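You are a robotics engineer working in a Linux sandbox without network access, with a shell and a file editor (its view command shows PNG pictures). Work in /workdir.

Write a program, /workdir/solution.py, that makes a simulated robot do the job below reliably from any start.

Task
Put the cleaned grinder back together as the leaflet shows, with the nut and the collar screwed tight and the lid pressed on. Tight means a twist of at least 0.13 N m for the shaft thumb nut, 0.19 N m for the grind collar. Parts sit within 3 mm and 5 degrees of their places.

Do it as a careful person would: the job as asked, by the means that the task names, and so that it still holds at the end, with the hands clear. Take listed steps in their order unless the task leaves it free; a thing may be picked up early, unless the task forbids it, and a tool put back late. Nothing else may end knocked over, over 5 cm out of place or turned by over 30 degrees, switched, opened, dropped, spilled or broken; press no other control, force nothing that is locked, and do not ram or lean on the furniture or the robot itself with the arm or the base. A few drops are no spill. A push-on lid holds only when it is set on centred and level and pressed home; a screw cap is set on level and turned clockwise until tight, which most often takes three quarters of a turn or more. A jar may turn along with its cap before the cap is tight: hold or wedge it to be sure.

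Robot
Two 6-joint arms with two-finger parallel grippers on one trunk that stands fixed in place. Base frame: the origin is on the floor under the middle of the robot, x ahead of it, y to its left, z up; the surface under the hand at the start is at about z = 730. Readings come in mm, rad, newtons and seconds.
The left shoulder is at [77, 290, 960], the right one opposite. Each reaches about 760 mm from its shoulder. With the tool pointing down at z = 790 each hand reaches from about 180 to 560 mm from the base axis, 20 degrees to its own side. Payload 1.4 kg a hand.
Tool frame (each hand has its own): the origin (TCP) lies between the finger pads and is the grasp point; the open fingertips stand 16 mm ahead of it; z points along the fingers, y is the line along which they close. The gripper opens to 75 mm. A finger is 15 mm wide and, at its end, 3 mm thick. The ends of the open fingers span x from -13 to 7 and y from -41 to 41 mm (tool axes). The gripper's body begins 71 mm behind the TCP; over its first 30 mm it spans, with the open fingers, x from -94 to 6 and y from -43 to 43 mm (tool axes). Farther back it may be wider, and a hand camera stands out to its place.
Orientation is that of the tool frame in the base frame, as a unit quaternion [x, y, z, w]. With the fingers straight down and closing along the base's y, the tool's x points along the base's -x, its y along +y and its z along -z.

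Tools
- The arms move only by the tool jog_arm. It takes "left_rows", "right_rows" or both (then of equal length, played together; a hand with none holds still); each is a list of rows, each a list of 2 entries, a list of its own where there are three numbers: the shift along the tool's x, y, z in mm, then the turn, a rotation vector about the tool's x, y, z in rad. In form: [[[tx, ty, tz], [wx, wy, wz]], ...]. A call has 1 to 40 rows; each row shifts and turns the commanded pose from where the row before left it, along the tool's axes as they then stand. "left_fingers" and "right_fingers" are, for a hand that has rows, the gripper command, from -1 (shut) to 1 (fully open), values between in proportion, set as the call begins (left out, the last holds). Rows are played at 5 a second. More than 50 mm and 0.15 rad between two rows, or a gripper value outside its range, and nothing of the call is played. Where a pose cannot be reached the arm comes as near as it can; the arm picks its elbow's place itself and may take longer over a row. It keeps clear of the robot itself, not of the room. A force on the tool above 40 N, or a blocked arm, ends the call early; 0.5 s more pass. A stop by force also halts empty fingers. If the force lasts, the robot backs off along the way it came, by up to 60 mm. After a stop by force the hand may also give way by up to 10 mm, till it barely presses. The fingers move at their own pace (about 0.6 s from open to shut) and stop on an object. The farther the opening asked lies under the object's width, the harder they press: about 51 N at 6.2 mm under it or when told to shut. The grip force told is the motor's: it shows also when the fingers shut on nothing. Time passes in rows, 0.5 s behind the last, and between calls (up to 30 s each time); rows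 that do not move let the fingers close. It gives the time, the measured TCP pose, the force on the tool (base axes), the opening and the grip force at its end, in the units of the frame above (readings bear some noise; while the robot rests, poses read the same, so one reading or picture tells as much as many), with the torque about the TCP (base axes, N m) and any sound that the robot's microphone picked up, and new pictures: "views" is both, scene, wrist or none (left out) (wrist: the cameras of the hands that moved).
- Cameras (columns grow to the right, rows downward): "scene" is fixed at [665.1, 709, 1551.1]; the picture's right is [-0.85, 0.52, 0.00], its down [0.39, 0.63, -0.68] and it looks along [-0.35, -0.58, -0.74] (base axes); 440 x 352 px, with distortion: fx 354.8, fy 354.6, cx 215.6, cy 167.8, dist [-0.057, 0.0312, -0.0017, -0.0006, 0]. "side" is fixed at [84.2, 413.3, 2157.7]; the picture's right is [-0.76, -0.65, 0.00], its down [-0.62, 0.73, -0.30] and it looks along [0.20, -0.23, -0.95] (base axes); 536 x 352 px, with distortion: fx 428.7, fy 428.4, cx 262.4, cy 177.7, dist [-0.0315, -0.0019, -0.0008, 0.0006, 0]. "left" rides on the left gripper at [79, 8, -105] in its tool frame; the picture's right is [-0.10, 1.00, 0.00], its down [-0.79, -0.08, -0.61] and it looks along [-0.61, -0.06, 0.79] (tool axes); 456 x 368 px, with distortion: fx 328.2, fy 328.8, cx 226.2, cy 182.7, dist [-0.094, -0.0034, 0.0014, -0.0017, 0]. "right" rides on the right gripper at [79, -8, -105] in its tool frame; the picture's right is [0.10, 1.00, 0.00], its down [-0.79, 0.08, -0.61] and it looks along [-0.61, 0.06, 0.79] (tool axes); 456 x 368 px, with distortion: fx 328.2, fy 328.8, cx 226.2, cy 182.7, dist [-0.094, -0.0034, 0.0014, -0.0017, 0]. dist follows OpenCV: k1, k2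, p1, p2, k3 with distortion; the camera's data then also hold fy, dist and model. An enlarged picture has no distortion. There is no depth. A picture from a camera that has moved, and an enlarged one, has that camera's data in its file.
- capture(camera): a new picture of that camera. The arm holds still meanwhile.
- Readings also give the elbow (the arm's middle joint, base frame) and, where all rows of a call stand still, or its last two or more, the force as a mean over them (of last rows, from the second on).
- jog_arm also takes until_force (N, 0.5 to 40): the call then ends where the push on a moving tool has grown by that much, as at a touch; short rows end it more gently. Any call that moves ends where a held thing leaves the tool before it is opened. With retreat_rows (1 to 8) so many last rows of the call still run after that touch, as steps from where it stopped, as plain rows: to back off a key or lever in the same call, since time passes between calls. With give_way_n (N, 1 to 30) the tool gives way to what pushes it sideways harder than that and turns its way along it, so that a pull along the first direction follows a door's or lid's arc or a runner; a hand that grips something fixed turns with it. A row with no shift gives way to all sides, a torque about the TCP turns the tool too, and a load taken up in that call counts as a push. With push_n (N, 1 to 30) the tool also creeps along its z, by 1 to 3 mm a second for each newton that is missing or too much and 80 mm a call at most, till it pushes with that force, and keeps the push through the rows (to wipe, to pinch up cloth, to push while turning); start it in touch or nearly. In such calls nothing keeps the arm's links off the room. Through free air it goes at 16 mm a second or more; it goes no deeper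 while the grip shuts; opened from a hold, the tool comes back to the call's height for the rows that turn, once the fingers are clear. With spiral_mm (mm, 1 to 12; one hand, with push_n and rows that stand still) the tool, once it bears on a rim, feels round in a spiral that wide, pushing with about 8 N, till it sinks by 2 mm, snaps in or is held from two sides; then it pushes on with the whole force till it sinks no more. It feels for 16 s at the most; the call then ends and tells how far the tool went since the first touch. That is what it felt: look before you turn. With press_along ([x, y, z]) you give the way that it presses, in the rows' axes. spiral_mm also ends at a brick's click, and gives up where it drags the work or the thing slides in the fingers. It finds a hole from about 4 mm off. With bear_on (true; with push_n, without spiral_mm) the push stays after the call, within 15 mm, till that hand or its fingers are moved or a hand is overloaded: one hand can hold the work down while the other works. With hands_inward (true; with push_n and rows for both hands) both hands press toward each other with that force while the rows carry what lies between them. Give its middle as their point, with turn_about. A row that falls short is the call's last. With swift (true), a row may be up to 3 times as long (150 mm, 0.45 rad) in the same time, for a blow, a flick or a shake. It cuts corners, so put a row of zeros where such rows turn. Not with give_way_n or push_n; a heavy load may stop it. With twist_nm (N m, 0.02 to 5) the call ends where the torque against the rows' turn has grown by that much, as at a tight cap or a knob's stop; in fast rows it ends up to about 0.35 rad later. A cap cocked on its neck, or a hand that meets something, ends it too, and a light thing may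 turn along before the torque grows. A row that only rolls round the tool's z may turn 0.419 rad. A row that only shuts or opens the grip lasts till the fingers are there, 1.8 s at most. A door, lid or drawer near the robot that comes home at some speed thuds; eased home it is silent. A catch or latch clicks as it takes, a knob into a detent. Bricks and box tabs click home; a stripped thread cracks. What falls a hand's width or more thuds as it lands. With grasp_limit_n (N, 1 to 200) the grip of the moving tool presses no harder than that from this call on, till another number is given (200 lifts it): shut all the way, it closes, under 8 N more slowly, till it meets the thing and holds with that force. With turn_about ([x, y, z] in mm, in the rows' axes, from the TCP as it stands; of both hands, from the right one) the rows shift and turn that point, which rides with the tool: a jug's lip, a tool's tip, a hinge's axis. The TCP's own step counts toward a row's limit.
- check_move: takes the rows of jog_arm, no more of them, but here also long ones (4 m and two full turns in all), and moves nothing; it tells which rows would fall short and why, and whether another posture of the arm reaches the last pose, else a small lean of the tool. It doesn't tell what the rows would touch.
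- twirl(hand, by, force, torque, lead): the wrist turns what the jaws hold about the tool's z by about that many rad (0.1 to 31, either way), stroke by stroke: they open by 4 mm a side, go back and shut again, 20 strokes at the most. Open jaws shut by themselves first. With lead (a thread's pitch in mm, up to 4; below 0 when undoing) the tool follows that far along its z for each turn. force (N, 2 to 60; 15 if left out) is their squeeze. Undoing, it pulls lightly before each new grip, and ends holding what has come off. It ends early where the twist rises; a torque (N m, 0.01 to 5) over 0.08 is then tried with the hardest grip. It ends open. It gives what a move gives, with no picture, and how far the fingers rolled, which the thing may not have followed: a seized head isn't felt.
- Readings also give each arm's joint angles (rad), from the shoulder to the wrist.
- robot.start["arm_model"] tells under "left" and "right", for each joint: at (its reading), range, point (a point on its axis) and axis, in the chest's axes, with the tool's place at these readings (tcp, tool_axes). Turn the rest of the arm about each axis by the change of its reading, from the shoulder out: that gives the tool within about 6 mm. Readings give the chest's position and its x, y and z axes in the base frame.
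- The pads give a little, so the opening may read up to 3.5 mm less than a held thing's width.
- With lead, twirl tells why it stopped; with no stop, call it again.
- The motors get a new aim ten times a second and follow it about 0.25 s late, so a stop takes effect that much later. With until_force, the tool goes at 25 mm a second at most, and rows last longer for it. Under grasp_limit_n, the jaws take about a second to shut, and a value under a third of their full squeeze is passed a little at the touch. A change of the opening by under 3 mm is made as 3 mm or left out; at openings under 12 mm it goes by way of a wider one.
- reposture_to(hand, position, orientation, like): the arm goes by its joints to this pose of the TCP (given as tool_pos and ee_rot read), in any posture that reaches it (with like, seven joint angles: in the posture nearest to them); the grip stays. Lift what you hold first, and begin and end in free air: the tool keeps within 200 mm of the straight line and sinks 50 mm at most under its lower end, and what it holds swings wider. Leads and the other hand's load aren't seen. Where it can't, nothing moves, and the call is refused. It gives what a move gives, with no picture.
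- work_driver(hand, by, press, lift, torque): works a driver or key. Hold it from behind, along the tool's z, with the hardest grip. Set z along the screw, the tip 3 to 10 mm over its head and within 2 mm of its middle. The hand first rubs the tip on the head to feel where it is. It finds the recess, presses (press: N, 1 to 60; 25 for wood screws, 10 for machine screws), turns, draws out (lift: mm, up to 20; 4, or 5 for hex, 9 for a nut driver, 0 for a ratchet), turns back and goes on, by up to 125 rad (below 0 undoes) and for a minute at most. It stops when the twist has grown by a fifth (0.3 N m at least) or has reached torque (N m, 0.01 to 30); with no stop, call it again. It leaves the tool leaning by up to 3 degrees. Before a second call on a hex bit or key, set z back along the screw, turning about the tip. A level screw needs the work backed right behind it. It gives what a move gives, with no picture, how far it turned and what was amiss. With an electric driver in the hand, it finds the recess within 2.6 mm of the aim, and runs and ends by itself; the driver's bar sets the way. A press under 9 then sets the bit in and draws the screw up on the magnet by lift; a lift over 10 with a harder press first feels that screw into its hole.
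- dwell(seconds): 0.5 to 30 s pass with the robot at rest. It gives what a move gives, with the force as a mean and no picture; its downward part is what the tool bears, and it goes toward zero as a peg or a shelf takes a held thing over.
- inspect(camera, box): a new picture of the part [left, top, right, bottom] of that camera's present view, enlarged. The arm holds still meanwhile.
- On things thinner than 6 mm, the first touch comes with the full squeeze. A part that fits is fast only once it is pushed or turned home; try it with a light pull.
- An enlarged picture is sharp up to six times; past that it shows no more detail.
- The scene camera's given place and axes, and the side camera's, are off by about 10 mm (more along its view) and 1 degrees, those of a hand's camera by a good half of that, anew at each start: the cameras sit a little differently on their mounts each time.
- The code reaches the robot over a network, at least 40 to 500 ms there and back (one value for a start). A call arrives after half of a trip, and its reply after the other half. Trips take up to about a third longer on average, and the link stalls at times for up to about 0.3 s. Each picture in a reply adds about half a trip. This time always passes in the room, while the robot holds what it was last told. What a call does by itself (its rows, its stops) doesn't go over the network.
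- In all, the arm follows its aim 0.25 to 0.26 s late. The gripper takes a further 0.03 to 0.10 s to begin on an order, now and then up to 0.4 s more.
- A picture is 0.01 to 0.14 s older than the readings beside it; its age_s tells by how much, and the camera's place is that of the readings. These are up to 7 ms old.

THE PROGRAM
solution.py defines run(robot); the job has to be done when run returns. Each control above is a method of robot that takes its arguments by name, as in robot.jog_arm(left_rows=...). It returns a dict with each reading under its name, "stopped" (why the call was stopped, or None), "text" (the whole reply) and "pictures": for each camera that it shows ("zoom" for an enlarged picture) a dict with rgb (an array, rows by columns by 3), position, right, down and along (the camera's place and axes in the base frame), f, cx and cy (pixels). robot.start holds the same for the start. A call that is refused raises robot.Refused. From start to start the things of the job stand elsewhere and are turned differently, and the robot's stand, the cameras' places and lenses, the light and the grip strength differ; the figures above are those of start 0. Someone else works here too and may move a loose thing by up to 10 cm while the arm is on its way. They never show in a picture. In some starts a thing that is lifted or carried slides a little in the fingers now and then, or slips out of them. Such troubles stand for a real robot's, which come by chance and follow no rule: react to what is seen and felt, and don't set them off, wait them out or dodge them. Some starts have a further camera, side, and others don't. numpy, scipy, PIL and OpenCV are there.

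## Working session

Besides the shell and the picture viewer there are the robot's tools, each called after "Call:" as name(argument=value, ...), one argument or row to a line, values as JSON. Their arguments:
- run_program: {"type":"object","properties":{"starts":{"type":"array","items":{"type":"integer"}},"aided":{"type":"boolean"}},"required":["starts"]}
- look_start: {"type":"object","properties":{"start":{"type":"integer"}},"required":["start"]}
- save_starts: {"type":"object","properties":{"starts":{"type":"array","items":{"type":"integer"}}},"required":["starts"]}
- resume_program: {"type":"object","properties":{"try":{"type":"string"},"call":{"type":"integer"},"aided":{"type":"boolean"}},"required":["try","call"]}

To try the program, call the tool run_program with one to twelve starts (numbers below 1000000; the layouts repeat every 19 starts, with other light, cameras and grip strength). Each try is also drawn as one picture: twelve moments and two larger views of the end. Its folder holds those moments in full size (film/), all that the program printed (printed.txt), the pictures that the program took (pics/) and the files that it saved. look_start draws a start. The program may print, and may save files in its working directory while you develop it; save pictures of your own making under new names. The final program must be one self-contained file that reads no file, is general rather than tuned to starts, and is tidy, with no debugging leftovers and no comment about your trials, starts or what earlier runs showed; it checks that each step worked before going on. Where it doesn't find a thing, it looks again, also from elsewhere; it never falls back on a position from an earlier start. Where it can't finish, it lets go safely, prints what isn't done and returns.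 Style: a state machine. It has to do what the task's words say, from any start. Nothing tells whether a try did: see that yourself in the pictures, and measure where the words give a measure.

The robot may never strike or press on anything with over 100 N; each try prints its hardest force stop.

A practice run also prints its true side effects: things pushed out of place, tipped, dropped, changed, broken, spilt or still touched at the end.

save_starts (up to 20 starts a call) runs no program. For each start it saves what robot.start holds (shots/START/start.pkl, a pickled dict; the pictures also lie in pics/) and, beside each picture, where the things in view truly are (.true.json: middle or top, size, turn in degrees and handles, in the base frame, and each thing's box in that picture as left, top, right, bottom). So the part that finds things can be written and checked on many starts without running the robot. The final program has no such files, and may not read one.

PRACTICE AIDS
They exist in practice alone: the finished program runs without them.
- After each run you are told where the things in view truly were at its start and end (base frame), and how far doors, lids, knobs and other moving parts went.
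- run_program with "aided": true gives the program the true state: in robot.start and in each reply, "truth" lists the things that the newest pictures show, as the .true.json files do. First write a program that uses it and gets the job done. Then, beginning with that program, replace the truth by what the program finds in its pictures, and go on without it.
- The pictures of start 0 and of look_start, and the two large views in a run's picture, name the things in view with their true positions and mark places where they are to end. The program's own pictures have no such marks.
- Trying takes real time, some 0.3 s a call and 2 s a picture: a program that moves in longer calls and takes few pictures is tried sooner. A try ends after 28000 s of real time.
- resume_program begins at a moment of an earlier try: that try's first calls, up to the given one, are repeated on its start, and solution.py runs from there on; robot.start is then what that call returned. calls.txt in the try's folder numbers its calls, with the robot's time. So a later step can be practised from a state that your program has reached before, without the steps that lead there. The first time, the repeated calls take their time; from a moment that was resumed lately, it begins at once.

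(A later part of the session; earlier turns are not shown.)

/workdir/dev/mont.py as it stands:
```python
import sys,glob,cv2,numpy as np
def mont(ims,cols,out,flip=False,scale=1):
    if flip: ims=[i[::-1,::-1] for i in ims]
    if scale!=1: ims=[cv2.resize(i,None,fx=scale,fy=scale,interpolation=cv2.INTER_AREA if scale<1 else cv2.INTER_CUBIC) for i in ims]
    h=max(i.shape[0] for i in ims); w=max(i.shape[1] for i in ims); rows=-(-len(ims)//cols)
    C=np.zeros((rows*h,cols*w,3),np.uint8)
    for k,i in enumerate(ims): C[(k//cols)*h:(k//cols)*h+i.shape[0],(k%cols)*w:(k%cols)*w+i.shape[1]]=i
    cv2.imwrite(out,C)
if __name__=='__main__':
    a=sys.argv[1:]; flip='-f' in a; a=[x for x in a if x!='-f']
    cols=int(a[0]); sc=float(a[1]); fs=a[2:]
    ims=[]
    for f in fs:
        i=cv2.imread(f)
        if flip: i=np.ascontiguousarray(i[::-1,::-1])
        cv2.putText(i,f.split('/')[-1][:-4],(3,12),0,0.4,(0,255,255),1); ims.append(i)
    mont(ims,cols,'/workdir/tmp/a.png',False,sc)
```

```bash
cd /workdir; cat src/j_fasten.py dev/dbg.py dev/e_common.py dev/e_asm.py dev/build.sh
```

```text
# ---------------------------------------------------------------- screwing and pressing

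@dataclass
class Thread:
    """A thread's lead, the grip that turns it, and the wrist's extra lag when it is tight."""

    lead: float
    force: float
    lag: float


THREADS = {"nut": Thread(1.25, 200, 1.2 * DEG), "collar": Thread(2.0, 35, 2.6 * DEG)}
TIP = np.array([5.0, 0.0, 16.0])


def longest_run(flags):
    """First and last index of the longest stretch of true flags; None if there is none."""
    runs = [list(group) for flag, group in itertools.groupby(range(len(flags)), flags.__getitem__) if flag]
    return max(((run[0], run[-1]) for run in runs), key=lambda ends: ends[1] - ends[0], default=None)


class Fastener(Fitter):
    """Turning and pressing along the shaft, with a hand that may have to lean to get there."""

    def on_shaft(self, part, local, angle, height):
        """The pose of a hand that holds a part so, at an angle and a height over its seat."""
        return self.body.frame @ shift(*RECIPES[part.kind].seat) @ shift(z=height) @ spin(z=angle) @ local

    def stroke_ends(self, arm, part, local, heights):
        """The angles from and to which a hand can turn a part clockwise; None if it cannot."""
        room, opening = self.room(arm, [part], alone=True), RECIPES[part.kind].width + 10
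        radial = heading(-apply(inverse(self.body.frame), arm.chain.base)) - heading(local[:3, 1]) + TURN / 4
        angles = radial + np.linspace(1.2, -1.2, 21)
        run = longest_run([all(room.at(self.on_shaft(part, local, angle, height), opening, cap=2, slack=0.07) > 1
                               for height in heights) for angle in angles])
        return run and (angles[run[0]], angles[run[1]])

    def turn(self, arm, part, local, angles, heights, **options):
        """Swing the hand about the shaft from one angle and height to another."""
        shares = np.linspace(0, 1, 2 + int(abs(angles[1] - angles[0]) / 0.135))
        path = [arm.joints_for(shift(*arm.bias) @ self.on_shaft(part, local, np.interp(share, (0, 1), angles),
                                                                np.interp(share, (0, 1), heights)))
                for share in np.r_[shares[1:-1], 1 - 0.3 * shares[1], 1]]
        if min(map(arm.chain.slack, path)) < 0:
            raise Setback(f"the {arm.side} arm cannot turn the {part.kind}")
        if min(map(self.room(arm).from_robot, path)) < 30:
            self.park(self.other(arm))
        arm.jog([arm.chain.forward(q) for q in path], **options)

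    def lag(self, arm):
        """How far the hand trails a clockwise turn about the shaft."""
        return float(rotvec(arm.told @ inverse(arm.aim)) @ self.body.frame[:3, 2])

    def plan_strokes(self, part):
        """The arm, its hold and the ends of its strokes for screwing a part on."""
        recipe, choices = RECIPES[part.kind], []
        for arm in self.arms:
            for pitch in range(5, 55, 5):
                local = hand_down((0, 0, recipe.pads[0]), 0, pitch * DEG) @ shift(*-PAD)
                ends = self.stroke_ends(arm, part, local, (0, recipe.rest, recipe.rest + 15 + Arm.RUN_UP))
                if ends and ends[0] - ends[1] > 0.5:
                    choices.append((ends[0] - ends[1] - pitch / 25, len(choices), arm, local, ends))
                    if ends[0] - ends[1] > 2:
                        break
        if not choices:
            raise Setback(f"no hand can turn the {part.kind}")
        return max(choices)[2:]

    def stroke(self, arm, part, local, ends, height, easy):
        """Grip a part, turn it clockwise and let go.  The first bit of the turn tells whether it is tight already.

        `easy` collects the lags of those first bits.  Returns the angle reached, and whether it was tight.
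        """
        recipe, thread = RECIPES[part.kind], THREADS[part.kind]
        sink = 4 if height > recipe.rest - 0.6 else 0
        arm.grip(0, thread.force)
        if abs(arm.gap - recipe.width + 1) > 4:
            raise Setback(f"the fingers missed the {part.kind}")
        pieces = math.ceil((ends[0] - ends[1]) / 0.6) if height < 1.2 * thread.lead else 1
        marks = np.r_[ends[0], np.linspace(ends[0] - 0.18, ends[1], pieces + 1)]
        heights = np.maximum(height - thread.lead * (ends[0] - marks) / TURN, 0) - sink * (marks < ends[0])
        for k in range(len(marks) - 1):
            self.turn(arm, part, local, marks[k:k + 2], heights[k:k + 2])
            hard = not arm.adrift and self.lag(arm) > min(np.median(easy), 1.5 * DEG) + thread.lag
            if k == 0 and not hard:
                easy.append(self.lag(arm))
            if hard or arm.adrift:
                break
        if sink and not arm.adrift:
            self.turn(arm, part, local, marks[[k + 1, k + 1]], (height, height))
        arm.grip(recipe.width + 10)
        return marks[k + 1], hard and k == 0

    def screw(self, part):
        """Screw a part on, stroke by stroke, till the wrist is wound up against it twice running."""
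        recipe, thread = RECIPES[part.kind], THREADS[part.kind]
        arm, local, ends = self.plan_strokes(part)
        seat, way = shift(*recipe.seat), self.body.frame[:3, 2]

        def height():
            return max(self.offset(part, seat)[0][2], 0)

        def start():
            return self.on_shaft(part, local, ends[0], height())

        self.travel(arm, shift(*((15 + arm.RUN_UP) * way)) @ start(), recipe.width + 10)
        arm.line_up(start, way, 15, 1.2, lambda: self.compare(arm, part))
        arm.settle(start(), 1.5)
        easy, turned, looked, tight = [0.8 * DEG], 0.0, 0.0, 0
        while turned < (recipe.rest / thread.lead + 3) * TURN:
            reached, hard = self.stroke(arm, part, local, ends, height(), easy)
            tight = tight + 1 if hard else 0
            if tight == 2:
                return arm.withdraw(way, 35)
            turned += ends[0] - reached
            lower = max(height() - thread.lead * (ends[0] - reached) / TURN, 0)
            part.put(self.body.frame @ seat @ shift(z=lower), (0.2, 0.2, 0.7, 0.01, 0.01, 1), self.body)
            arm.regain()
            now = wrap(heading((inverse(self.body.frame) @ arm.frame @ inverse(local))[:3, 0]) - reached) + reached
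            self.turn(arm, part, local, (now, ends[0]), (lower, lower))
            if turned - looked > 0.9 * TURN:
                looked = turned
                if not self.compare(arm, part):
                    raise Lost(part)
            for _ in range(4):
                miss = start()[:3, 3] - arm.frame[:3, 3]
                arm.bias = np.clip(arm.bias + 0.6 * miss, -10, 10)
                if norm(miss) < 2:
                    break
                self.turn(arm, part, local, (ends[0], ends[0]), (height(), height()))
        raise Setback(f"the {part.kind} does not get tight")

    def press(self, part, force):
        """Press on the middle of a part's top with the shut fingertips."""
        way, choices = self.body.frame[:3, 2], []
        top = apply(part.local, (0, 0, part.shape.high[2]))
        for arm, pitch in itertools.product(self.arms, np.arange(5, 65, 5) * DEG):
            local = hand_down(top, heading(-apply(inverse(self.body.frame), arm.chain.base)), pitch) @ shift(*-TIP)
            room = self.room(arm, [part], alone=True)
            if all(room.at(shift(*(h * way)) @ self.body.frame @ local, 0, slack=0.1) > 3 for h in (-5, 10 + arm.RUN_UP)):
                choices.append((pitch, len(choices), arm, local))
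        if not choices:
            raise Setback(f"no hand can press the {part.kind}")
        _, _, arm, local = min(choices)
        self.travel(arm, shift(*((10 + arm.RUN_UP) * way)) @ self.body.frame @ local, 0)
        arm.line_up(lambda: self.body.frame @ local, way, 10, 1.5, lambda: self.compare(arm, part))
        arm.advance(shift(*(-3 * way)) @ self.body.frame @ local)
        touch, lean = arm.chain.solve(arm.aim), arm.lean(TIP, -force * way)
        shares = np.linspace(0, 1, 13)[1:]
        reply = arm.jog([arm.chain.forward(touch + share * lean) for share in np.r_[shares, 1, 1, 1]])
        if not arm.adrift:
            arm.follow([touch + share * lean for share in 1 - shares])
        arm.slide(30 * way)
        return reply

# ======== debugging hooks (not part of the final program)
import pickle, time, os, traceback
np.set_printoptions(precision=2, suppress=True, linewidth=200)
NAMES = {"body": "blue grinder body", "cup": "catch cup", "chute": "grinder chute", "sweeper": "brass sweeper", "cone": "cone burr", "spacer": "white spacer", "nut": "shaft thumb nut", "spring": "carrier spring", "carrier": "red burr carrier", "ring": "ring burr", "collar": "grind collar", "guard": "orange bean guard", "hopper": "blue hopper", "bellows": "rubber bellows", "lid": "walnut bellows lid"}
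DBG = dict(n=0, truth=None, calls=0, t=0, log=[], t0=time.time(), text=False)
_print = print
def print(*a):
    with open('dbg.txt', 'a') as f: _print(*a, file=f)
def say(*a): print(*a); _print(*a)
class Spy:
    def __init__(s, r): s._r = r; s.start = r.start; s.Refused = r.Refused; DBG['truth'] = r.start.get('truth'); DBG['last'] = r.start
    def __getattr__(s, name):
        f = getattr(s._r, name)
        def call(**k):
            DBG['calls'] += 1
            o = f(**k); DBG['t'] = o.get('time', DBG['t']); DBG['last'] = o
            if o.get('truth'): DBG['truth'] = o['truth']
            extra = [l for l in o['text'].split('\n') if l.strip() and not l.startswith(('left_', 'right_', 'chest', 'time', 'picture', 'truth', 'left joints allow', 'right joints allow'))]
            if name not in ('inspect', 'capture', 'check_move') and (extra and DBG['text'] or o.get('stopped') or any(w in o['text'] for w in ('sound', 'reach', 'thud', 'click', 'crack'))):
                print('   [%d %s]' % (DBG['calls'], name), ' | '.join(extra)[:400], 'STOP:%s' % o['stopped'] if o.get('stopped') else '')
            return o
        return call
def stamp(): return '[c%d t%.0f r%.0f]' % (DBG['calls'], DBG['t'], time.time() - DBG['t0'])
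def truth_err(thing):
    if not DBG['truth'] or thing.kind not in NAMES: return ''
    ts = [t for t in DBG['truth'] if t['name'] == NAMES[thing.kind]]
    if not ts: return 'no truth'
    m = apply(thing.frame, (38.7, 0, 87)) if thing.kind == 'body' else thing.middle
    t = min(ts, key=lambda t: norm(m - t['centre']))
    return 'err %s tilt %.1f/%s' % (np.round(m - t['centre'], 1), angle_between(thing.frame[:3, 2], UP) / DEG, t.get('tilt'))
def mark(view, shape, frame, covers, colour):
    if not hasattr(view, 'canvas'):
        view.canvas = cv2.resize(np.ascontiguousarray(view.rgb[..., ::-1]), None, fx=1.5, fy=1.5, interpolation=cv2.INTER_CUBIC); DBG['n'] += 1; view.n = DBG['n']; view.label = ''
    p, _ = view.edges(shape, frame, covers)
    for u in view.project(apply(frame, p)): cv2.circle(view.canvas, tuple(((u + 0.5) * 24 - 8).astype(int)), 12, colour, -1, cv2.LINE_AA, 4)
def flush(view, label):
    view.label += ' ' + label
    im = np.ascontiguousarray(view.canvas[::-1, ::-1] if getattr(view, 'flip', True) else view.canvas).copy(); cv2.putText(im, '%d%s' % (view.n, view.label), (3, 20), 0, 0.7, (0, 255, 255), 2)
    os.makedirs('dbg', exist_ok=True); cv2.imwrite('dbg/%03d.jpg' % view.n, im, [1, 90])
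_fit = Bench.fit
def fit_dbg(self, view, camera, thing, shape=None, covers=None, **k):
    before = thing.frame; rel0 = inverse(camera.frame) @ before
    r = _fit(self, view, camera, thing, shape, covers, **k)
    view.frame = camera.frame
    mark(view, shape or thing.shape, thing.frame, self.covers(thing) if covers is None else covers, (0, 255, 0) if r else (0, 0, 255))
    flush(view, '%s:%s' % (thing.kind, '%.2f' % r.score if r else 'X'))
    c = (shape or thing.shape).points.mean(axis=0) if thing.kind != 'body' else np.array([0, 0, 150.])
    d = apply(inverse(camera.frame) @ thing.frame, c) - apply(rel0, c)
    print('   pic%d %s %s %s moved(cam) %s %s' % (view.n, getattr(camera.holder, 'side', 'scene')[0], thing.kind, '%.2f/%d' % (r.score, r.count) if r else 'FAIL', np.round(d, 1), truth_err(thing)))
    DBG['log'].append(dict(n=view.n, kind=thing.kind, pic=dict(rgb=view.rgb, f=view.f, cx=view.middle[0], cy=view.middle[1], position=view.eye.copy(), right=view.frame[:3, 0], down=view.frame[:3, 1], along=view.frame[:3, 2]), frame=thing.frame, ok=bool(r), hands=[(a.gap, a.frame) for a in self.arms], things=[(t.kind, t.frame) for t in self.things], truth=DBG['truth']))
    return r
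Bench.fit = fit_dbg
def shot(bench, arm, points=None, spare=10, label='shot'):
    v = bench.snap(arm, points, spare); mark(v, Shape(), np.eye(4), (), (0, 0, 0)); flush(v, label); print('   pic%d %s' % (v.n, label))
    DBG['log'].append(dict(n=v.n, kind=label, pic=dict(rgb=v.rgb, f=v.f, cx=v.middle[0], cy=v.middle[1], position=v.eye.copy(), right=v.frame[:3, 0], down=v.frame[:3, 1], along=v.frame[:3, 2]), hands=[(a.gap, a.frame) for a in bench.arms], things=[(t.kind, t.frame) for t in bench.things], truth=DBG['truth']))
    return v
def save_log(): pickle.dump(DBG['log'], open('log.pkl', 'wb'))
def from_truth(bench, truth):
    out = {}
    for t in truth:
        kind = [k for k, n in NAMES.items() if n == t['name']]
        if not kind: continue
        kind = kind[0]; S = SHAPES[kind]; tl = 0.002 if t['tilt'] < 1 else 0.3
        if kind == 'body': F = shift(*t['centre']) @ spin(z=(t['yaw'] - 90) * DEG) @ shift(-38.7, 0, -87); sp = [5, 5, .3 if t['tilt'] < 1 else 5, tl / 3, tl / 3, 0.03]
        else:
            F = shift(*t['centre']) @ spin(z=t['yaw'] * DEG) @ shift(z=-(S.low[2] + S.high[2]) / 2); sp = [4, 4, .3 if t['tilt'] < 1 else 3, tl, tl, 0.5]
        th = bench.add(kind, F, sp); out.setdefault(kind, []).append(th)
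        if kind == 'spacer' and abs(t['centre'][2] - 750) < 1: out['board'] = [bench.add('board', shift(t['centre'][0] + 20, t['centre'][1] - 375, 740), [3, 3, .1, .001, .001, .01])]
    return out
def traced(cls, name, show):
    f = getattr(cls, name)
    def g(self, *a, **k):
        t = time.process_time(); r = f(self, *a, **k); x = show(self, r, time.process_time() - t, *a, **k)
        if x is not None: print('   ' + name, x)
        return r
    setattr(cls, name, g)
traced(Arm, 'glide', lambda s, r, t, goal, way, gain, **k: 'miss %s bias %s' % (goal[:3, 3] - s.frame[:3, 3], s.bias))
traced(Arm, 'advance', lambda s, r, t, goal, *a, **k: 'miss %s' % (goal[:3, 3] - s.frame[:3, 3]))
traced(Arm, 'wiggle', lambda s, r, t, goal, *a, **k: 'miss %s' % (goal[:3, 3] - s.frame[:3, 3]))
traced(Arm, 'grip', lambda s, r, t, *a, **k: '%s -> %.1f' % (a, s.gap))
def once(x):
    if x != DBG.get('once'): DBG['once'] = x; return x
traced(Fitter, 'offset', lambda s, r, t, *a: once('%s tilt %.1f' % (r[0], r[1] / DEG)))
traced(Fitter, 'plan_grasp', lambda s, g, t, part, *a: '%.1fs %s' % (t, g and (g.arm.side, round(float(g.cost), 2), g.opening, 'pitch %.0f' % (angle_between(g.local[:3, 2], -UP) / DEG), 'pad %.1f' % apply(g.local, PAD)[2])))
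class Pk(pickle.Pickler):
    def persistent_id(s, o): return 'robot' if isinstance(o, Spy) else o.__name__ if isinstance(o, type) and globals().get(o.__name__) is o else None
def checkpoint(b, tag):
    with open('cp_%s.pkl' % tag, 'wb') as f: Pk(f).dump(b)
    say('CHECKPOINT', tag, 'call', DBG['calls'], stamp())
def restore(robot, path):
    class U(pickle.Unpickler):
        def persistent_load(s, p): return robot if p == 'robot' else globals()[p]
    return U(open(path, 'rb')).load()
traced(Fastener, 'lag', lambda s, r, t, arm: once('%.2f T %s gap %.1f' % (r / DEG, arm.torque, arm.gap)))
traced(Fastener, 'plan_strokes', lambda s, r, t, part: '%.1fs %s pitch %.0f range %.2f' % (t, r[0].side, angle_between(r[1][:3, 2], -UP) / DEG, r[2][0] - r[2][1]))
traced(Fastener, 'turn', lambda s, r, t, arm, part, local, angles, heights, *a, **k: '%s %s %s pad %s bias %s %s' % (np.array(angles), np.array(heights), a, apply(inverse(s.body.frame) @ arm.frame, PAD), arm.bias, truth_of(part.kind)))
def truth_of(kind): return [(t['centre'], t['yaw'], t['tilt']) for t in DBG['truth'] or [] if t['name'] == NAMES[kind]]
DBG['wrench'] = []
_read = Arm.read
def read_dbg(self, reply):
    _read(self, reply)
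    if not self.adrift: DBG['wrench'].append((self.side, self.chain.solve(self.aim), self.q, reply[self.side + '_contact_force'], self.torque))
Arm.read = read_dbg
def save_log(): pickle.dump(DBG['log'], open('log.pkl', 'wb')); pickle.dump(DBG['wrench'], open('wrench.pkl', 'wb'))

LIMIT = 600
class Timeout(BaseException): pass
def watchdog(seconds):
    import threading, signal, sys
    def hard():
        print('WATCHDOG hard exit'); sys.stdout.flush(); os._exit(3)
    t = threading.Timer(seconds + 60, hard); t.daemon = True; t.start()
    try:
        def h(*a): raise Timeout()
        signal.signal(signal.SIGALRM, h); signal.alarm(int(seconds))
    except ValueError: print('no alarm')
    return t
def run(robot):
    t = watchdog(LIMIT); robot = Spy(robot)
    try: work(robot)
    except (Exception, Timeout): say(traceback.format_exc()[-900:])
    save_log(); say(stamp()); t.cancel()

LIMIT = 1500
def setup(robot):
    b = Fastener(robot); b.T = from_truth(b, robot.start['truth']); b.body = b.T['body'][0]
    return b
def true_z(b, kind):
    t = truth_of(kind)
    return t[0][0][2] - b.body.frame[2, 3] - (SHAPES[kind].high[2] + SHAPES[kind].low[2]) / 2 if t else None
def do(b, part, anyway=False):
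    say('==', part.kind, stamp()); rc = RECIPES[part.kind]
    for k in range(3):
        try: arm = b.take(part, lambda arms: b.plan_for_seat(part, arms)); break
        except Setback as e:
            say('take', e)
            for a in b.arms:
                if a.load or a.gap < 60 and norm(a.frame[:3, 3] - part.middle) < 80: a.load = None; a.grip(rc.width + 14); a.withdraw(UP, 30)
            part.hand_over(None, (4, 4, 1, .05, .05, .5)); F = part.frame
            t = truth_of(part.kind); t = min(t, key=lambda t: norm(t[0] - part.middle)); part.put(shift(*t[0]) @ shift(z=-part.shape.high[2] / 2), (4, 4, .5, .03, .03, .5))
    try: seat = b.insert(arm, part)
    except Setback as e:
        say('insert', e)
        if not anyway: raise
        seat = shift(*rc.seat) @ spin(z=heading((inverse(b.body.frame) @ part.frame)[:3, 0]))
    h = b.offset(part, seat)[0][2] if rc.rest or anyway else 0
    b.let_go(arm, part, b.body.frame[:3, 2], max(35, rc.guide + 15))
    part.put(b.body.frame @ seat @ shift(z=h), (1, 1, 3, .04, .04, 1 if rc.turns > 3 else 0.1), b.body)
    b.compare(arm, part); b.compare(b.other(arm), part); b.offset(part, seat); say('   truth', truth_of(part.kind), 'z', true_z(b, part.kind))
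    checkpoint(b, part.kind)
def shaft(b):
    for k in ('sweeper', 'cone', 'spacer', 'nut'): do(b, b.T[k][0])
    b.screw(b.T['nut'][0]); checkpoint(b, 'tight')
def crown(b):
    for p in b.T['spring']: do(b, p)
    do(b, b.T['carrier'][0], True); do(b, b.T['ring'][0], True)
def top(b):
    do(b, b.T['collar'][0], True)
    c = b.T['collar'][0]; z = true_z(b, 'collar'); RECIPES['collar'].seat = (0, 0, z - 8)
    try: b.screw(c)
    except Setback as e: say('screw', e); [a.withdraw(UP, 35) for a in b.arms]
    z = true_z(b, 'collar'); say('collar z', z); c.put(b.body.frame @ shift(z=z), (.2, .2, .5, .01, .01, 1), b.body); checkpoint(b, 'collared')
    RECIPES['guard'].seat = (0, 0, z + 28); do(b, b.T['guard'][0], True)
    RECIPES['hopper'].seat = (0, 0, z + 38); do(b, b.T['hopper'][0], True)
    RECIPES['bellows'].seat = (0, 0, true_z(b, 'hopper') + 30); do(b, b.T['bellows'][0], True)
    if 'lid' not in b.T:
        b.travel(b.arms[1], b.arms[1].home); b.snap(b.arms[1]); b.T.update(from_truth(b, [t for t in DBG['truth'] if 'lid' in t['name']]))
    RECIPES['lid'].seat = (0, 0, true_z(b, 'bellows') + 31); do(b, b.T['lid'][0], True)
    DBG['text'] = True; r = b.press(b.T['lid'][0], 26); say(r['left_contact_force'], r['right_contact_force'], true_z(b, 'lid'))
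def work(robot):
    b = setup(robot); L, R = b.arms; T = b.T
    x, y = [t for t in robot.start['truth'] if 'body' in t['name']][0]['centre'][:2]
    b.park(R); b.visit(L, b.body, (260, 330))
    if (x, y) in ((313, -20), (477, -5)): shaft(b); crown(b); top(b)
    elif (x, y) in ((377, -5), (506, -80)): crown(b); top(b)
    elif (x, y) in ((433, 23),): top(b)
    else: do(b, T['cup'][0]); do(b, T['chute'][0], True)
#!/bin/bash
# usage: build.sh [dev files...]  -> solution.py
cd /workdir; cat src/*.py > solution.py
for f in "$@"; do cat dev/$f.py >> solution.py; done
python3 -m py_compile solution.py && wc -l solution.py
```

```bash
cd /workdir; ls runs | tail -30; cat dev/m_tri.py dev/load.py dev/sheet.py dev/ed.py; cat dev/meas.py; ls tmp | head -50; nproc
```

```text
015_start11
015_start6
016_start11
016_start7
017_start11
018_start11
019_start11
019_start7
020_start11
020_start7
021_start11
021_start7
022_start11
022_start7
023_start11
024_start7
025_start7
026_start7
027_start7
028_start7
029_start1
029_start10
029_start11
029_start7
030_start0
030_start1
030_start10
030_start11
030_start13
030_start7
# triangulated shape refinement from assembly logs
exec(open('/workdir/dev/load.py').read()); _g=getlog
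src=open('/workdir/dev/meas.py').read(); exec(src[src.index('def draw('):]); sys.path.insert(0,'/workdir/dev'); from mont import mont
def gather(runs,kind,limit=14):
    """pairs of consecutive pictures of a part from different cameras"""
    obs=[];poses={}
    for r in runs:
        log=_g(r); E=[e for e in log if e['kind']==kind]
        for a,b in zip(E,E[1:]):
            if b['n']==a['n']+1 and norm(a['pic']['position']-b['pic']['position'])>100 and a['ok'] and norm(a['frame'][:3,3]-b['frame'][:3,3])<6:
                key=(r,a['n'])
                if (r,a['n']-1) in poses or (r,a['n']-2) in poses or (r,a['n']-4) in poses: continue
                for e in (a,b):
                    v=View(e['pic']); v.covers=[(hand_shape(round(g)),F,0.8) for g,F in e['hands']]+[(SHAPES[k],F,0.3) for k,F in e['things'] if k not in (kind,'board')]
                    obs.append((v,key,None))
                F=b['frame']
                if not b['ok']:
                    ray=unit(F[:3,3]-a['pic']['position'])
                    F=max([refine(obs[-1][0],SHAPES[kind],shift(*(ray*d))@F,[.3,.3,.3,.01,.01,.01],widths=(3,2)) for d in range(-8,9)],key=lambda f:f.score).frame
                poses[key]=[F,F,[5,5,5,.03,.03,.2]]
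    return obs,poses
def L(prof,rims=None,sides=()):
    def b(p,extra=None):
        S=Shape(0.7); P=[tuple(p[c] if isinstance(c,str) else c for c in pt) for pt in prof]
        S.lathe(P,rims=[i for i,q in enumerate(P) if q[0]] if rims is None else rims,sides=sides); return S
    return b
def sweeper(p,extra=None):
    S=L([('ri',0),('ro',0),('ro','t'),('rh','t'),('rh','H'),('ri','H')],sides=(3,))(p)
    for a in (0,120,240): S.box((p['rh'],p['rl']),(-p['w'],p['w']),(p['t'],p['h']),spin(z=a*DEG))
    return S
def cone(p,extra=None):
    S=L([('ri',0),(14.3,0),(9.4,'H'),('ri','H')],rims=(0,3))(p)
    S.fluted(p['rb'],p['ab'],9,0.3,p['ph']); S.fluted(p['rt'],p['at'],9,p['H']); return S
M=dict(sweeper=(sweeper,dict(ri=4.5,ro=19.5,t=2.6,rh=8.6,H=12,rl=19.2,w=.85,h=5.3)),
 cone=(cone,dict(ri=4.4,H=16.8,rb=14.8,ab=.64,ph=3.34,rt=9.8,at=.41)),
 spacer=(L([('ri',0),('ro',0),('ro','H'),('ri','H')],sides=(1,)),dict(ri=4.4,ro=8.1,H=4)),
 nut=(L([('ri',0),('ro',0),('ro','zc'),('rc','H'),('ri','H')],rims=(0,1,3,4),sides=(1,)),dict(ri=4.3,ro=9,zc=11.6,rc=8.9,H=12)),
)
if __name__=='__main__':
    ims=[]
    for kind in sys.argv[2:]:
        b,par=M[kind]; obs,poses=gather(sys.argv[1].split(','),kind); print(kind,len(obs))
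        par=optimise2(b,par,list(par),obs,poses,widths=(4,3,2,1.5,1.2,1.2),hold=1)
        for v,k,x in obs[:2]+obs[-2:]:
            im=draw(v,[(b(par),poses[k][0])],2); c=(v.size-v.project(apply(poses[k][0],(0,0,b(par).high[2]/2))))*2; h=int(max(80,2.6*b(par).high[0]*v.scale(poses[k][0][:3,3])))
            ims.append(cv2.resize(cv2.getRectSubPix(im,(2*h,2*h),tuple(c)),(380,380)))
    mont(ims,4,'tmp/a.png')
import glob,pickle,sys,time
for f in sorted(glob.glob('/workdir/src/*.py')): exec(compile(open(f).read(),f,'exec'))
np.set_printoptions(precision=2,suppress=True,linewidth=200)
def getlog(n): return pickle.load(open(sorted(glob.glob('/workdir/runs/%s*'%n))[0]+'/log.pkl','rb'))
import sys,glob,cv2,numpy as np
# usage: sheet.py RUN[_start] "1,2,5-8" cols scale
d=sorted(glob.glob('/workdir/runs/%s*'%sys.argv[1]))[0]; ns=[]
for p in sys.argv[2].split(','):
    a=p.split('-'); ns+=list(range(int(a[0]),int(a[-1])+1))
cols=int(sys.argv[3]) if len(sys.argv)>3 else 3; sc=float(sys.argv[4]) if len(sys.argv)>4 else 0.7
W,H=int(684*sc),int(560*sc)
ims=[cv2.resize(cv2.imread('%s/dbg/%03d.jpg'%(d,n)),(W,H),interpolation=cv2.INTER_AREA) for n in ns if glob.glob('%s/dbg/%03d.jpg'%(d,n))]
ims+=[ims[0]*0]*(-len(ims)%cols)
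cv2.imwrite('/workdir/tmp/a.png',np.vstack([np.hstack(ims[i:i+cols]) for i in range(0,len(ims),cols)]))
import os; os.chdir('/workdir')
def sub(f, a, b, n=1):
    f = f if '/' in f else [os.path.join('src', x) for x in sorted(os.listdir('src')) if x.startswith(f)][0]
    s=open(f).read(); assert a in s, (f, a[:80]); open(f,'w').write(s.replace(a,b) if n==0 else s.replace(a,b,n))
def cut(f, a, b, new):
    f = f if '/' in f else [os.path.join('src', x) for x in sorted(os.listdir('src')) if x.startswith(f)][0]
    s=open(f).read(); i=s.index(a); j=s.index(b,i) if b else len(s); open(f,'w').write(s[:i]+new+s[j:])
import pickle,glob,sys,time
from scipy import optimize
sys.path.insert(0,'/workdir/dev')
from mont import mont
for f in ('a_geom','b_shape','d_vision'): exec(open(f'/workdir/src/{f}.py').read())
np.set_printoptions(precision=2,suppress=True,linewidth=200)
def getlog(n): return pickle.load(open(glob.glob('/workdir/runs/%03d*'%n)[0]+'/log.pkl','rb'))
def draw(view,items,k=2,label='',covers=()):
    im=cv2.resize(np.ascontiguousarray(view.rgb[...,::-1]),None,fx=k,fy=k,interpolation=cv2.INTER_CUBIC)
    for n,(shape,frame) in enumerate(items):
        p,t=view.edges(shape,frame,covers)
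        for u in view.project(apply(frame,p)):
            cv2.circle(im,tuple(((u+0.5)*k*16-8).astype(int)),int(16*max(0.5,k/2)),[(0,255,0),(255,0,255),(255,255,0),(0,0,255)][n%4],-1,cv2.LINE_AA,4)
    im=np.ascontiguousarray(im[::-1,::-1]); cv2.putText(im,label,(3,14),0,0.5,(0,255,255),1)
    return im
def truth_pose(e,name,k=0):
    t=[t for t in e['truth'] if t['name']==name][k]
    return shift(*t['centre'])@spin(z=t['yaw']*DEG)@shift(z=-t['size'][2]/2),t
def optimise(build,par,free,obs,spread,rounds=6,widths=(3,2,1.5,1.2,1.1,1.1),hold=3.0):
    """obs: list of [view, frame, prior]; joint fit of the poses and the shape's numbers."""
    par=dict(par); p0=dict(par)
    for rd in range(rounds):
        w=widths[min(rd,len(widths)-1)]
        S=build(par); cnt=[]
        orig=Shape.count
        def rec(self,l): n=orig(self,l); cnt.append(n); return n
        Shape.count=rec; build(par); n0=len(cnt); Shape.count=orig
        alts=[]
        for k in free:
            it=iter(cnt[:n0]); Shape.count=lambda self,l: next(it)
            alts.append(build({**par,k:par[k]+1e-3})); Shape.count=orig
        H=np.eye(len(free))/hold**2; g=np.array([(p0[k]-par[k])/hold**2 for k in free]); sc=[]
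        for o in obs:
            v=o[0]; fit=refine(v,S,o[1],spread,o[2],widths=(w*1.5,w)); o[1]=F=fit.frame; sc.append(fit.score)
            eye=apply(inverse(F),v.eye); c2=[]
            def rec2(self,l): n=orig(self,l); c2.append(n); return n
            Shape.count=rec2; P,T=S.edges_from(eye); Shape.count=orig
            keep=v.holds(v.project(apply(F,P)))&~S.hides(P,eye)&~v.covered(apply(F,P))
            D=[]
            for A in alts:
                it=iter(c2); Shape.count=lambda self,l: next(it,2); P2=A.edges_from(eye)[0]; Shape.count=orig
                D.append((P2-P)[keep]/1e-3 if len(P2)==len(P) else 0*P[keep])
            P,T=P[keep],T[keep]; X=apply(F,P)
            nrm,off,wt=match(v,X,T@F[:3,:3].T,w); loc=apply(inverse(v.frame),X)
            pull=np.c_[nrm,-(nrm*loc[:,:2]).sum(1)/loc[:,2]]*(v.f/loc[:,2:]); pull=pull@v.frame[:3,:3].T@F[:3,:3]
            Jp=np.c_[pull,np.cross(P,pull)]; Jm=np.array([(d*pull).sum(1) for d in D]).T
            wt=wt*0.5
            K=np.diag(np.array(spread,float)**-2); offp=inverse(o[2])@F
            A=Jp.T@(Jp*wt[:,None])+K; B=Jp.T@(Jm*wt[:,None]); gp=Jp.T@(wt*off)-K@np.r_[offp[:3,3],rotvec(offp)]
            H+=Jm.T@(Jm*wt[:,None])-B.T@np.linalg.solve(A,B); g+=Jm.T@(wt*off)-B.T@np.linalg.solve(A,gp)
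        d=np.linalg.solve(H,g)
        for k,x in zip(free,d): par[k]+=x
    print('scores',np.array(sc))
    sd=np.sqrt(np.diag(np.linalg.inv(H)))
    print(' '.join('%s=%.2f(%.2f)'%(k,par[k],s) for k,s in zip(free,sd)))
    return par

def frozen(fn,counts=None):
    """run fn with Shape.count recorded (counts None) or replayed"""
    orig=Shape.count; rec=[]
    if counts is None:
        def c(self,l): n=orig(self,l); rec.append(n); return n
    else:
        it=iter(counts); c=lambda self,l: next(it,2)
    Shape.count=c
    try: r=fn()
    finally: Shape.count=orig
    return r,rec
def optimise2(build,par,free,obs,poses,widths=(4,3,2,1.5,1.2,1.1,1.1),hold=3.0,quiet=False):
    """obs: (view,key,extra[,offset]); poses: key->[frame,prior,spread]; build(par,extra)."""
    par=dict(par); p0=dict(par); keys=list(poses); nf=len(free); N=nf+6*len(keys)
    hold=np.array([hold.get(k,hold['*']) if isinstance(hold,dict) else hold for k in free],float)
    for w in widths:
        H=np.zeros((N,N)); g=np.zeros(N); H[:nf,:nf]=np.diag(hold**-2.); g[:nf]=[(p0[k]-par[k])/h**2 for k,h in zip(free,hold)]
        for i,k in enumerate(keys):
            F,P0,sp=poses[k]; K=np.diag(np.array(sp,float)**-2); o=inverse(P0)@F; s=slice(nf+6*i,nf+6*i+6)
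            H[s,s]+=K; g[s]-=K@np.r_[o[:3,3],rotvec(o)]
        cache={}; sc=[]
        for o in obs:
            v,key,extra=o[:3]; F=poses[key][0]
            if extra not in cache:
                S,cnt=frozen(lambda:build(par,extra)); cache[extra]=(S,[frozen(lambda:build({**par,k:par[k]+1e-3},extra),cnt)[0] for k in free])
            S,alts=cache[extra]; eye=apply(inverse(F),v.eye)
            (P,T),c2=frozen(lambda:S.edges_from(eye)); X=apply(F,P)
            keep=v.holds(v.project(X))&~S.hides(P,eye)&~v.covered(X)&(v.normals(X,T@F[:3,:3].T)[2]>0.3*v.scale(F[:3,3]))
            if keep.sum()<3: sc.append(0); continue
            D=[]
            for A in alts:
                P2=frozen(lambda:A.edges_from(eye),c2)[0][0]; D.append((P2-P)[keep]/1e-3 if len(P2)==len(P) else 0*P[keep])
            P,T,X=P[keep],T[keep],X[keep]
            nrm,off,wt=match(v,X,T@F[:3,:3].T,w); loc=apply(inverse(v.frame),X); sc.append(wt.mean())
            pull=np.c_[nrm,-(nrm*loc[:,:2]).sum(1)/loc[:,2]]*(v.f/loc[:,2:]); pull=pull@v.frame[:3,:3].T@F[:3,:3]
            J=np.zeros((len(P),N)); i=keys.index(key)
            if nf: J[:,:nf]=np.array([(d*pull).sum(1) for d in D]).T
            J[:,nf+6*i:nf+6*i+6]=np.c_[pull,np.cross(P,pull)]; wt=wt*0.5/max(0.6*w,0.8)**2
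            H+=J.T@(J*wt[:,None]); g+=J.T@(wt*off)
        d=np.linalg.solve(H,g)
        for k,x in zip(free,d): par[k]+=x
        for i,k in enumerate(keys): poses[k][0]=poses[k][0]@twist(d[nf+6*i:nf+6*i+6])
    sd=np.sqrt(np.diag(np.linalg.inv(H)))
    if not quiet:
        print('scores',np.array(sc)); print(' '.join('%s=%.2f(%.2f)'%(k,par[k],s) for k,s in zip(free,sd)))
    return par
def bright(im,top=150): return (255*np.clip(im.astype(float)/top,0,1)**0.7).astype(np.uint8)
a.png
b.png
body1.pkl
body2.pkl
body3.pkl
body4.pkl
cal.pkl
fing1.pkl
fing2.pkl
fing3.pkl
fing4.pkl
m_left.png
m_right.png
m_scene.png
m_side.png
p.py
2
```

```bash
cd /workdir; cat runs/030_start13/dbg.txt | cut -c1-220 | head -150; grep -n "" truth_all.txt | head -30
```

```text
   pic1 l fingers 0.93/196 moved(cam) [0.1 4.2 2. ] 
   pic2 r fingers 0.93/188 moved(cam) [-3.8 -2.2 -5.3] 
   pic3 l body 0.75/1542 moved(cam) [ 2.8 -3.6  5.3] err [ 1.3 -2.2 -0. ] tilt 0.0/0
== collar [c5 t8 r12]
   plan_grasp 5.9s ('right', 0.47, 69.4, 'pitch 15', 'pad 36.0')
   pic4 r collar FAIL moved(cam) [0. 0. 0.] err [0. 0. 0.] tilt 0.0/0
take the collar is not where it was
   plan_grasp 0.5s ('right', 0.45, 69.4, 'pitch 15', 'pad 36.0')
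   pic5 r collar 0.54/827 moved(cam) [ -6.1 -15.2 -10.3] err [ 1.7 -3.8 -0. ] tilt 2.2/0
   plan_grasp 0.3s ('right', 0.45, 69.4, 'pitch 15', 'pad 36.0')
   pic6 r collar 0.52/1065 moved(cam) [-1.3  1.3  0. ] err [ 2.4 -4.6 -0. ] tilt 1.9/0
   plan_grasp 0.3s ('right', 0.46, 69.4, 'pitch 15', 'pad 36.0')
   glide miss [ 0.7   0.59 -0.05] bias [ 0.56  0.47 -0.04]
   advance miss [-0.08 -1.49 -0.02]
   grip (0, 200) -> 57.3
   pic7 r body 0.63/510 moved(cam) [-10.5  -4.6  -0.7] err [ 3.5 -7.2 -0. ] tilt 0.0/0
   pic7 r collar 0.58/1037 moved(cam) [-0.2  1.9  2.2] err [ 3.8 -3.9  6.7] tilt 0.7/1
   glide miss [ 1.16  3.19 -2.75] bias [ 0.93  2.55 -2.2 ]
   pic8 r body 0.58/607 moved(cam) [1.7 1.6 0.5] err [ 4.  -5.6 -0.1] tilt 0.0/0
   pic8 r collar 0.55/1042 moved(cam) [0.  0.  0.1] err [ 3.9 -4.1  5.1] tilt 0.1/1
   pic9 l body 0.70/505 moved(cam) [2.6 0.2 1. ] err [ 3.9 -5.4 -0.1] tilt 0.0/0
   pic9 l collar FAIL moved(cam) [0. 0. 0.] err [ 3.9 -4.1  4.9] tilt 0.1/1
   glide miss [-0.89 -0.82  1.16] bias [ 0.48  2.14 -1.62]
   pic10 r body 0.62/589 moved(cam) [0.2 0.4 0.3] err [ 4.1 -5.3 -0.1] tilt 0.0/0
   pic10 r collar 0.54/1038 moved(cam) [-0.  0.  0.] err [ 3.7 -4.2  5.2] tilt 0.2/0
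   pic11 l body 0.66/342 moved(cam) [ 0.  -0.1  0.2] err [ 4.1 -5.3 -0.1] tilt 0.0/0
   pic11 l collar FAIL moved(cam) [0. 0. 0.] err [ 3.7 -4.2  5.1] tilt 0.2/0
   offset [ 0.32  0.52 16.74] tilt 0.2
   advance miss [-0.78 -0.24 -8.16]
   offset [ 1.23  0.26 16.19] tilt 0.5
   wiggle miss [ -1.02   0.03 -10.13]
   offset [ 1.86  0.33 16.21] tilt 1.2
   glide miss [-0.23  0.44 -0.04] bias [ 0.3   2.49 -1.65]
   pic12 r body 0.60/629 moved(cam) [-0.1 -0.2 -0.1] err [ 4.1 -5.3 -0.1] tilt 0.0/0
   pic12 r collar 0.53/1053 moved(cam) [-0.  -0.   0.5] err [ 3.9 -4.7  5. ] tilt 0.9/2
   pic13 l body 0.64/349 moved(cam) [-0.2  0.   0.1] err [ 4.  -5.3 -0.1] tilt 0.0/0
   pic13 l collar FAIL moved(cam) [0. 0. 0.] err [ 3.8 -4.7  4.9] tilt 0.9/2
   glide miss [-1.15 -0.75  0.64] bias [-0.28  2.11 -1.33]
   glide miss [ 0.64 -0.23 -1.14] bias [-0.02  2.02 -1.78]
   offset [-0.64  0.04 19.13] tilt 0.4
   advance miss [-0.58 -0.37 -8.69]
   offset [ 1.21  0.43 16.72] tilt 0.7
   wiggle miss [ -1.28   0.24 -10.69]
   offset [ 2.04 -0.06 16.76] tilt 1.1
   glide miss [-0.65 -0.13 -0.3 ] bias [-0.54  1.92 -2.02]
   pic14 r body 0.61/661 moved(cam) [-0.6  0.5  0.1] err [ 4.2 -4.2 -0.1] tilt 0.0/0
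   pic14 r collar 0.55/1061 moved(cam) [-0.1  0.1  0.5] err [ 4.3 -3.5  5.3] tilt 1.3/2
   pic15 l body 0.66/349 moved(cam) [-0.3  0.1  0.1] err [ 4.1 -4.2 -0.1] tilt 0.0/0
   pic15 l collar FAIL moved(cam) [0. 0. 0.] err [ 4.3 -3.4  5.3] tilt 1.3/2
   offset [ 0.27  0.56 17.87] tilt 1.2
   advance miss [-0.11 -0.34 -8.11]
   offset [ 2.    1.18 16.26] tilt 2.3
   wiggle miss [ -0.8   -0.59 -10.74]
   offset [ 1.97  0.92 16.81] tilt 1.3
insert the right arm cannot reach there
   offset [ 1.95  0.94 16.81] tilt 1.3
   grip (60.4,) -> 60.8
   pic16 r body 0.57/731 moved(cam) [-1.2  2.   0.9] err [ 4.5 -4.2 -0.1] tilt 0.0/0
   pic16 r collar 0.56/1098 moved(cam) [-0.2  0.9 -0.3] err [ 4.2 -4.8  6.1] tilt 0.6/0
   pic17 l body 0.66/355 moved(cam) [-0.  0.  0.] err [ 4.4 -4.2 -0.1] tilt 0.0/0
   pic17 l collar FAIL moved(cam) [0. 0. 0.] err [ 4.2 -4.7  6. ] tilt 0.6/0
   offset [ 0.2   0.   17.64] tilt 0.6
   truth [([395.0, 25.0, 909.0], -54.0, 0)] z 146.59546058220042
CHECKPOINT collar call 43 [c43 t92 r147]
   plan_strokes 0.3s left pitch 15 range 2.40
   offset [ 0.19  0.05 14.05] tilt 0.6
   glide miss [ 0.97 -0.52  1.7 ] bias [ 0.77 -0.42  1.36]
   pic18 l body 0.74/519 moved(cam) [ 0.9 -0.8 -1.3] err [ 4.1 -3.9 -0.1] tilt 0.0/0
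   pic18 l collar FAIL moved(cam) [0. 0. 0.] err [ 3.9 -4.5  6. ] tilt 0.6/0
   offset [ 0.22  0.06 13.99] tilt 0.6
   advance miss [-0.23  0.81 -0.64]
   grip (0, 35) -> 57.1
   turn [0.57 0.39] [13.99  9.93] () pad [  1.36   1.61 188.75] bias [ 0.77 -0.42  1.36] [([395.0, 25.0, 909.0], -64.0, 0)]
   lag 0.57 T [-0.03 -0.07  0.08] gap 57.1
   turn [ 0.39 -1.83] [9.93 9.22] () pad [ -0.96  -0.93 188.33] bias [ 0.77 -0.42  1.36] [([395.0, 25.0, 909.0], 169.0, 0)]
   lag 0.64 T [0.25 0.39 0.03] gap 57.1
   turn [-1.83 -1.83] [13.99 13.99] () pad [ -0.98  -0.99 188.54] bias [ 0.77 -0.42  1.36] [([395.0, 25.0, 909.0], 168.0, 0)]
   grip (65.4,) -> 65.2
   offset [ 0.22  0.06 13.99] tilt 0.6
   turn [-1.83  0.57] [13.22 13.22] () pad [ -0.4   -0.34 190.25] bias [ 0.77 -0.42  1.36] [([395.0, 25.0, 909.0], 168.0, 0)]
   offset [ 0.   -0.   13.22] tilt 0.0
   turn [0.57 0.57] [13.22 13.22] () pad [ -0.09  -0.09 190.38] bias [ 1.   -0.23 -0.11] [([395.0, 25.0, 909.0], 168.0, 0)]
   turn [0.57 0.57] [13.22 13.22] () pad [  1.08  -0.05 190.59] bias [ 1.03 -0.2  -1.64] [([395.0, 25.0, 909.0], 168.0, 0)]
   turn [0.57 0.57] [13.22 13.22] () pad [  0.79  -0.23 188.59] bias [ 0.37 -0.16 -3.31] [([395.0, 25.0, 909.0], 168.0, 0)]
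   grip (0, 35) -> 56.9
   turn [0.57 0.39] [13.22  9.17] () pad [ -0.09  -0.02 184.26] bias [-0.12 -0.03 -3.78] [([395.0, 25.0, 909.0], 159.0, 0)]
   lag 0.89 T [-0.33 -0.11  0.07] gap 56.9
   turn [ 0.39 -1.83] [9.17 8.46] () pad [ -1.93  -2.37 183.17] bias [-0.12 -0.03 -3.78] [([395.0, 25.0, 908.0], 30.0, 0)]
   lag 0.72 T [0.23 0.32 0.06] gap 56.9
   turn [-1.83 -1.83] [13.22 13.22] () pad [ -1.86  -1.73 183.66] bias [-0.12 -0.03 -3.78] [([395.0, 25.0, 908.0], 30.0, 0)]
   grip (65.4,) -> 65.8
   offset [ 0.   -0.   13.22] tilt 0.0
   turn [-1.83  0.57] [12.46 12.46] () pad [  1.17   2.72 185.62] bias [-0.12 -0.03 -3.78] [([395.0, 25.0, 908.0], 30.0, 0)]
   offset [ 0.    0.   12.46] tilt 0.0
   turn [0.57 0.57] [12.46 12.46] () pad [ -1.88  -0.92 186.88] bias [-0.89 -1.65 -2.91] [([395.0, 25.0, 908.0], 30.0, 0)]
   turn [0.57 0.57] [12.46 12.46] () pad [ -1.09  -1.72 187.06] bias [ 0.29 -1.19 -2.8 ] [([395.0, 25.0, 908.0], 30.0, 0)]
   turn [0.57 0.57] [12.46 12.46] () pad [ -0.63  -1.23 186.66] bias [ 1.03 -0.22 -2.81] [([395.0, 25.0, 908.0], 30.0, 0)]
   grip (0, 35) -> 56.7
   turn [0.57 0.39] [12.46  8.4 ] () pad [ -1.14   0.03 185.03] bias [ 1.45  0.48 -2.57] [([395.0, 25.0, 908.0], 20.0, 0)]
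   lag 0.53 T [-0.48 -0.27  0.02] gap 56.7
   turn [ 0.39 -1.83] [8.4 7.7] () pad [ -0.69   0.25 184.12] bias [ 1.45  0.48 -2.57] [([395.0, 25.0, 908.0], -108.0, 0)]
   lag 0.52 T [-0.12 -0.19  0.02] gap 56.7
   turn [-1.83 -1.83] [12.46 12.46] () pad [ -0.69   0.4  184.31] bias [ 1.45  0.48 -2.57] [([395.0, 25.0, 908.0], -108.0, 0)]
   grip (65.4,) -> 65.7
   offset [ 0.    0.   12.46] tilt 0.0
   turn [-1.83  0.57] [11.7 11.7] () pad [  3.28   3.18 185.6 ] bias [ 1.45  0.48 -2.57] [([395.0, 25.0, 908.0], -108.0, 0)]
   pic19 l body 0.75/528 moved(cam) [ 0.2 -0.6 -0.6] err [ 4.1 -3.8 -0.1] tilt 0.0/0
   pic19 l collar FAIL moved(cam) [0. 0. 0.] err [ 3.4 -4.6  4.7] tilt 0.0/0
screw the collar is not where it was
collar z 145.59589224460206
CHECKPOINT collared call 77 [c77 t160 r213]
== guard [c77 t160 r213]
   plan_grasp 0.4s ('right', 0.26, 26.4, 'pitch 20', 'pad 22.0')
   pic20 r guard FAIL moved(cam) [0. 0. 0.] err [0. 0. 0.] tilt 0.0/0
take the guard is not where it was
   grip (26.4,) -> 26.8
   plan_grasp 0.4s ('right', 0.24, 26.4, 'pitch 20', 'pad 22.0')
   pic21 r guard FAIL moved(cam) [0. 0. 0.] err [0. 0. 0.] tilt 0.0/0
take the guard is not where it was
   grip (26.4,) -> 26.8
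   plan_grasp 0.4s ('right', 0.24, 26.4, 'pitch 20', 'pad 22.0')
   pic22 r guard FAIL moved(cam) [0. 0. 0.] err [0. 0. 0.] tilt 0.0/0
take the guard is not where it was
   grip (26.4,) -> 26.8
Traceback (most recent call last):
  File "solution.py", line 1929, in run
    try: work(robot)
         ~~~~^^^^^^^
  File "solution.py", line 1985, in work
    elif (x, y) in ((433, 23),): top(b)
                                 ~~~^^^
  File "solution.py", line 1972, in top
    RECIPES['guard'].seat = (0, 0, z + 28); do(b, b.T['guard'][0], True)
                                            ~~^^^^^^^^^^^^^^^^^^^^^^^^^^
  File "solution.py", line 1950, in do
    try: seat = b.insert(arm, part)
                         ^^^
UnboundLocalError: cannot access local variable 'arm' where it is not associated with a value

[c89 t178 r231]
1:--- start 0
2:  blue grinder body    [488, 5, 827] [110, 180, 174] yaw 82 tilt 0 [740, 914] 
3:  blue hopper          [407, -345, 758] [57, 57, 36] yaw 101 tilt 0 [740, 776] 
4:  brass sweeper        [320, 375, 746] [39, 39, 12] yaw 147 tilt 0 [740, 752] 
5:  carrier spring       [381, 213, 747] [9, 9, 14] yaw 127 tilt 0 [740, 754] 
6:  carrier spring       [420, 168, 747] [9, 9, 14] yaw 62 tilt 0 [740, 754] 
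7:  carrier spring       [436, 204, 747] [9, 9, 14] yaw 21 tilt 0 [740, 754] 
8:  catch cup            [401, 115, 769] [53, 53, 58] yaw -82 tilt 0 [740, 798] 
9:  cone burr            [455, 465, 738] [30, 30, 17] yaw -162 tilt 0 [730, 747] 
10:  grind collar         [379, -141, 762] [87, 87, 45] yaw 137 tilt 0 [740, 785] 
11:  grinder chute        [319, 210, 757] [22, 50, 40] yaw -172 tilt 23 [729, 785] 
12:  orange bean guard    [535, -393, 755] [43, 43, 30] yaw -7 tilt 0 [740, 770] 
13:  red burr carrier     [509, 194, 752] [73, 67, 24] yaw -105 tilt 0 [740, 764] 
14:  ring burr            [599, 362, 750] [47, 47, 22] yaw 119 tilt 26 [726, 774] 
15:  rubber bellows       [596, -112, 759] [56, 56, 38] yaw -8 tilt 0 [740, 778] 
16:  shaft thumb nut      [499, 344, 746] [18, 18, 12] yaw -7 tilt 0 [740, 752] 
17:  white spacer         [414, 368, 750] [16, 16, 4] yaw -89 tilt 0 [748, 752] 
18:--- start 1
19:  blue grinder body    [506, -80, 827] [110, 180, 174] yaw 85 tilt 0 [740, 914] 
20:  blue hopper          [496, -428, 758] [57, 57, 36] yaw 83 tilt 0 [740, 776] 
21:  brass sweeper        [427, 218, 746] [39, 39, 12] yaw -147 tilt 0 [740, 752] 
22:  carrier spring       [520, 150, 747] [9, 9, 14] yaw 94 tilt 0 [740, 754] 
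23:  carrier spring       [550, 28, 747] [9, 9, 14] yaw 59 tilt 0 [740, 754] 
24:  carrier spring       [555, 172, 747] [9, 9, 14] yaw 82 tilt 0 [740, 754] 
25:  catch cup            [453, 53, 769] [53, 53, 58] yaw -115 tilt 0 [740, 798] 
26:  cone burr            [379, 394, 738] [30, 30, 17] yaw -122 tilt 0 [730, 747] 
27:  grind collar         [498, -232, 762] [87, 87, 45] yaw 31 tilt 0 [740, 785] 
28:  grinder chute        [649, 15, 757] [22, 50, 40] yaw -4 tilt 23 [729, 785] 
29:  orange bean guard    [327, -365, 752] [43, 43, 30] yaw -28 tilt 21 [727, 776] 
30:  red burr carrier     [598, 114, 752] [73, 67, 24] yaw -90 tilt 0 [740, 764] 
```

```bash
cd /workdir; python3 dev/sheet.py 030_start13 "4,5,7,9,16,17,18,20" 3 0.75
```

```text
(no output)
```

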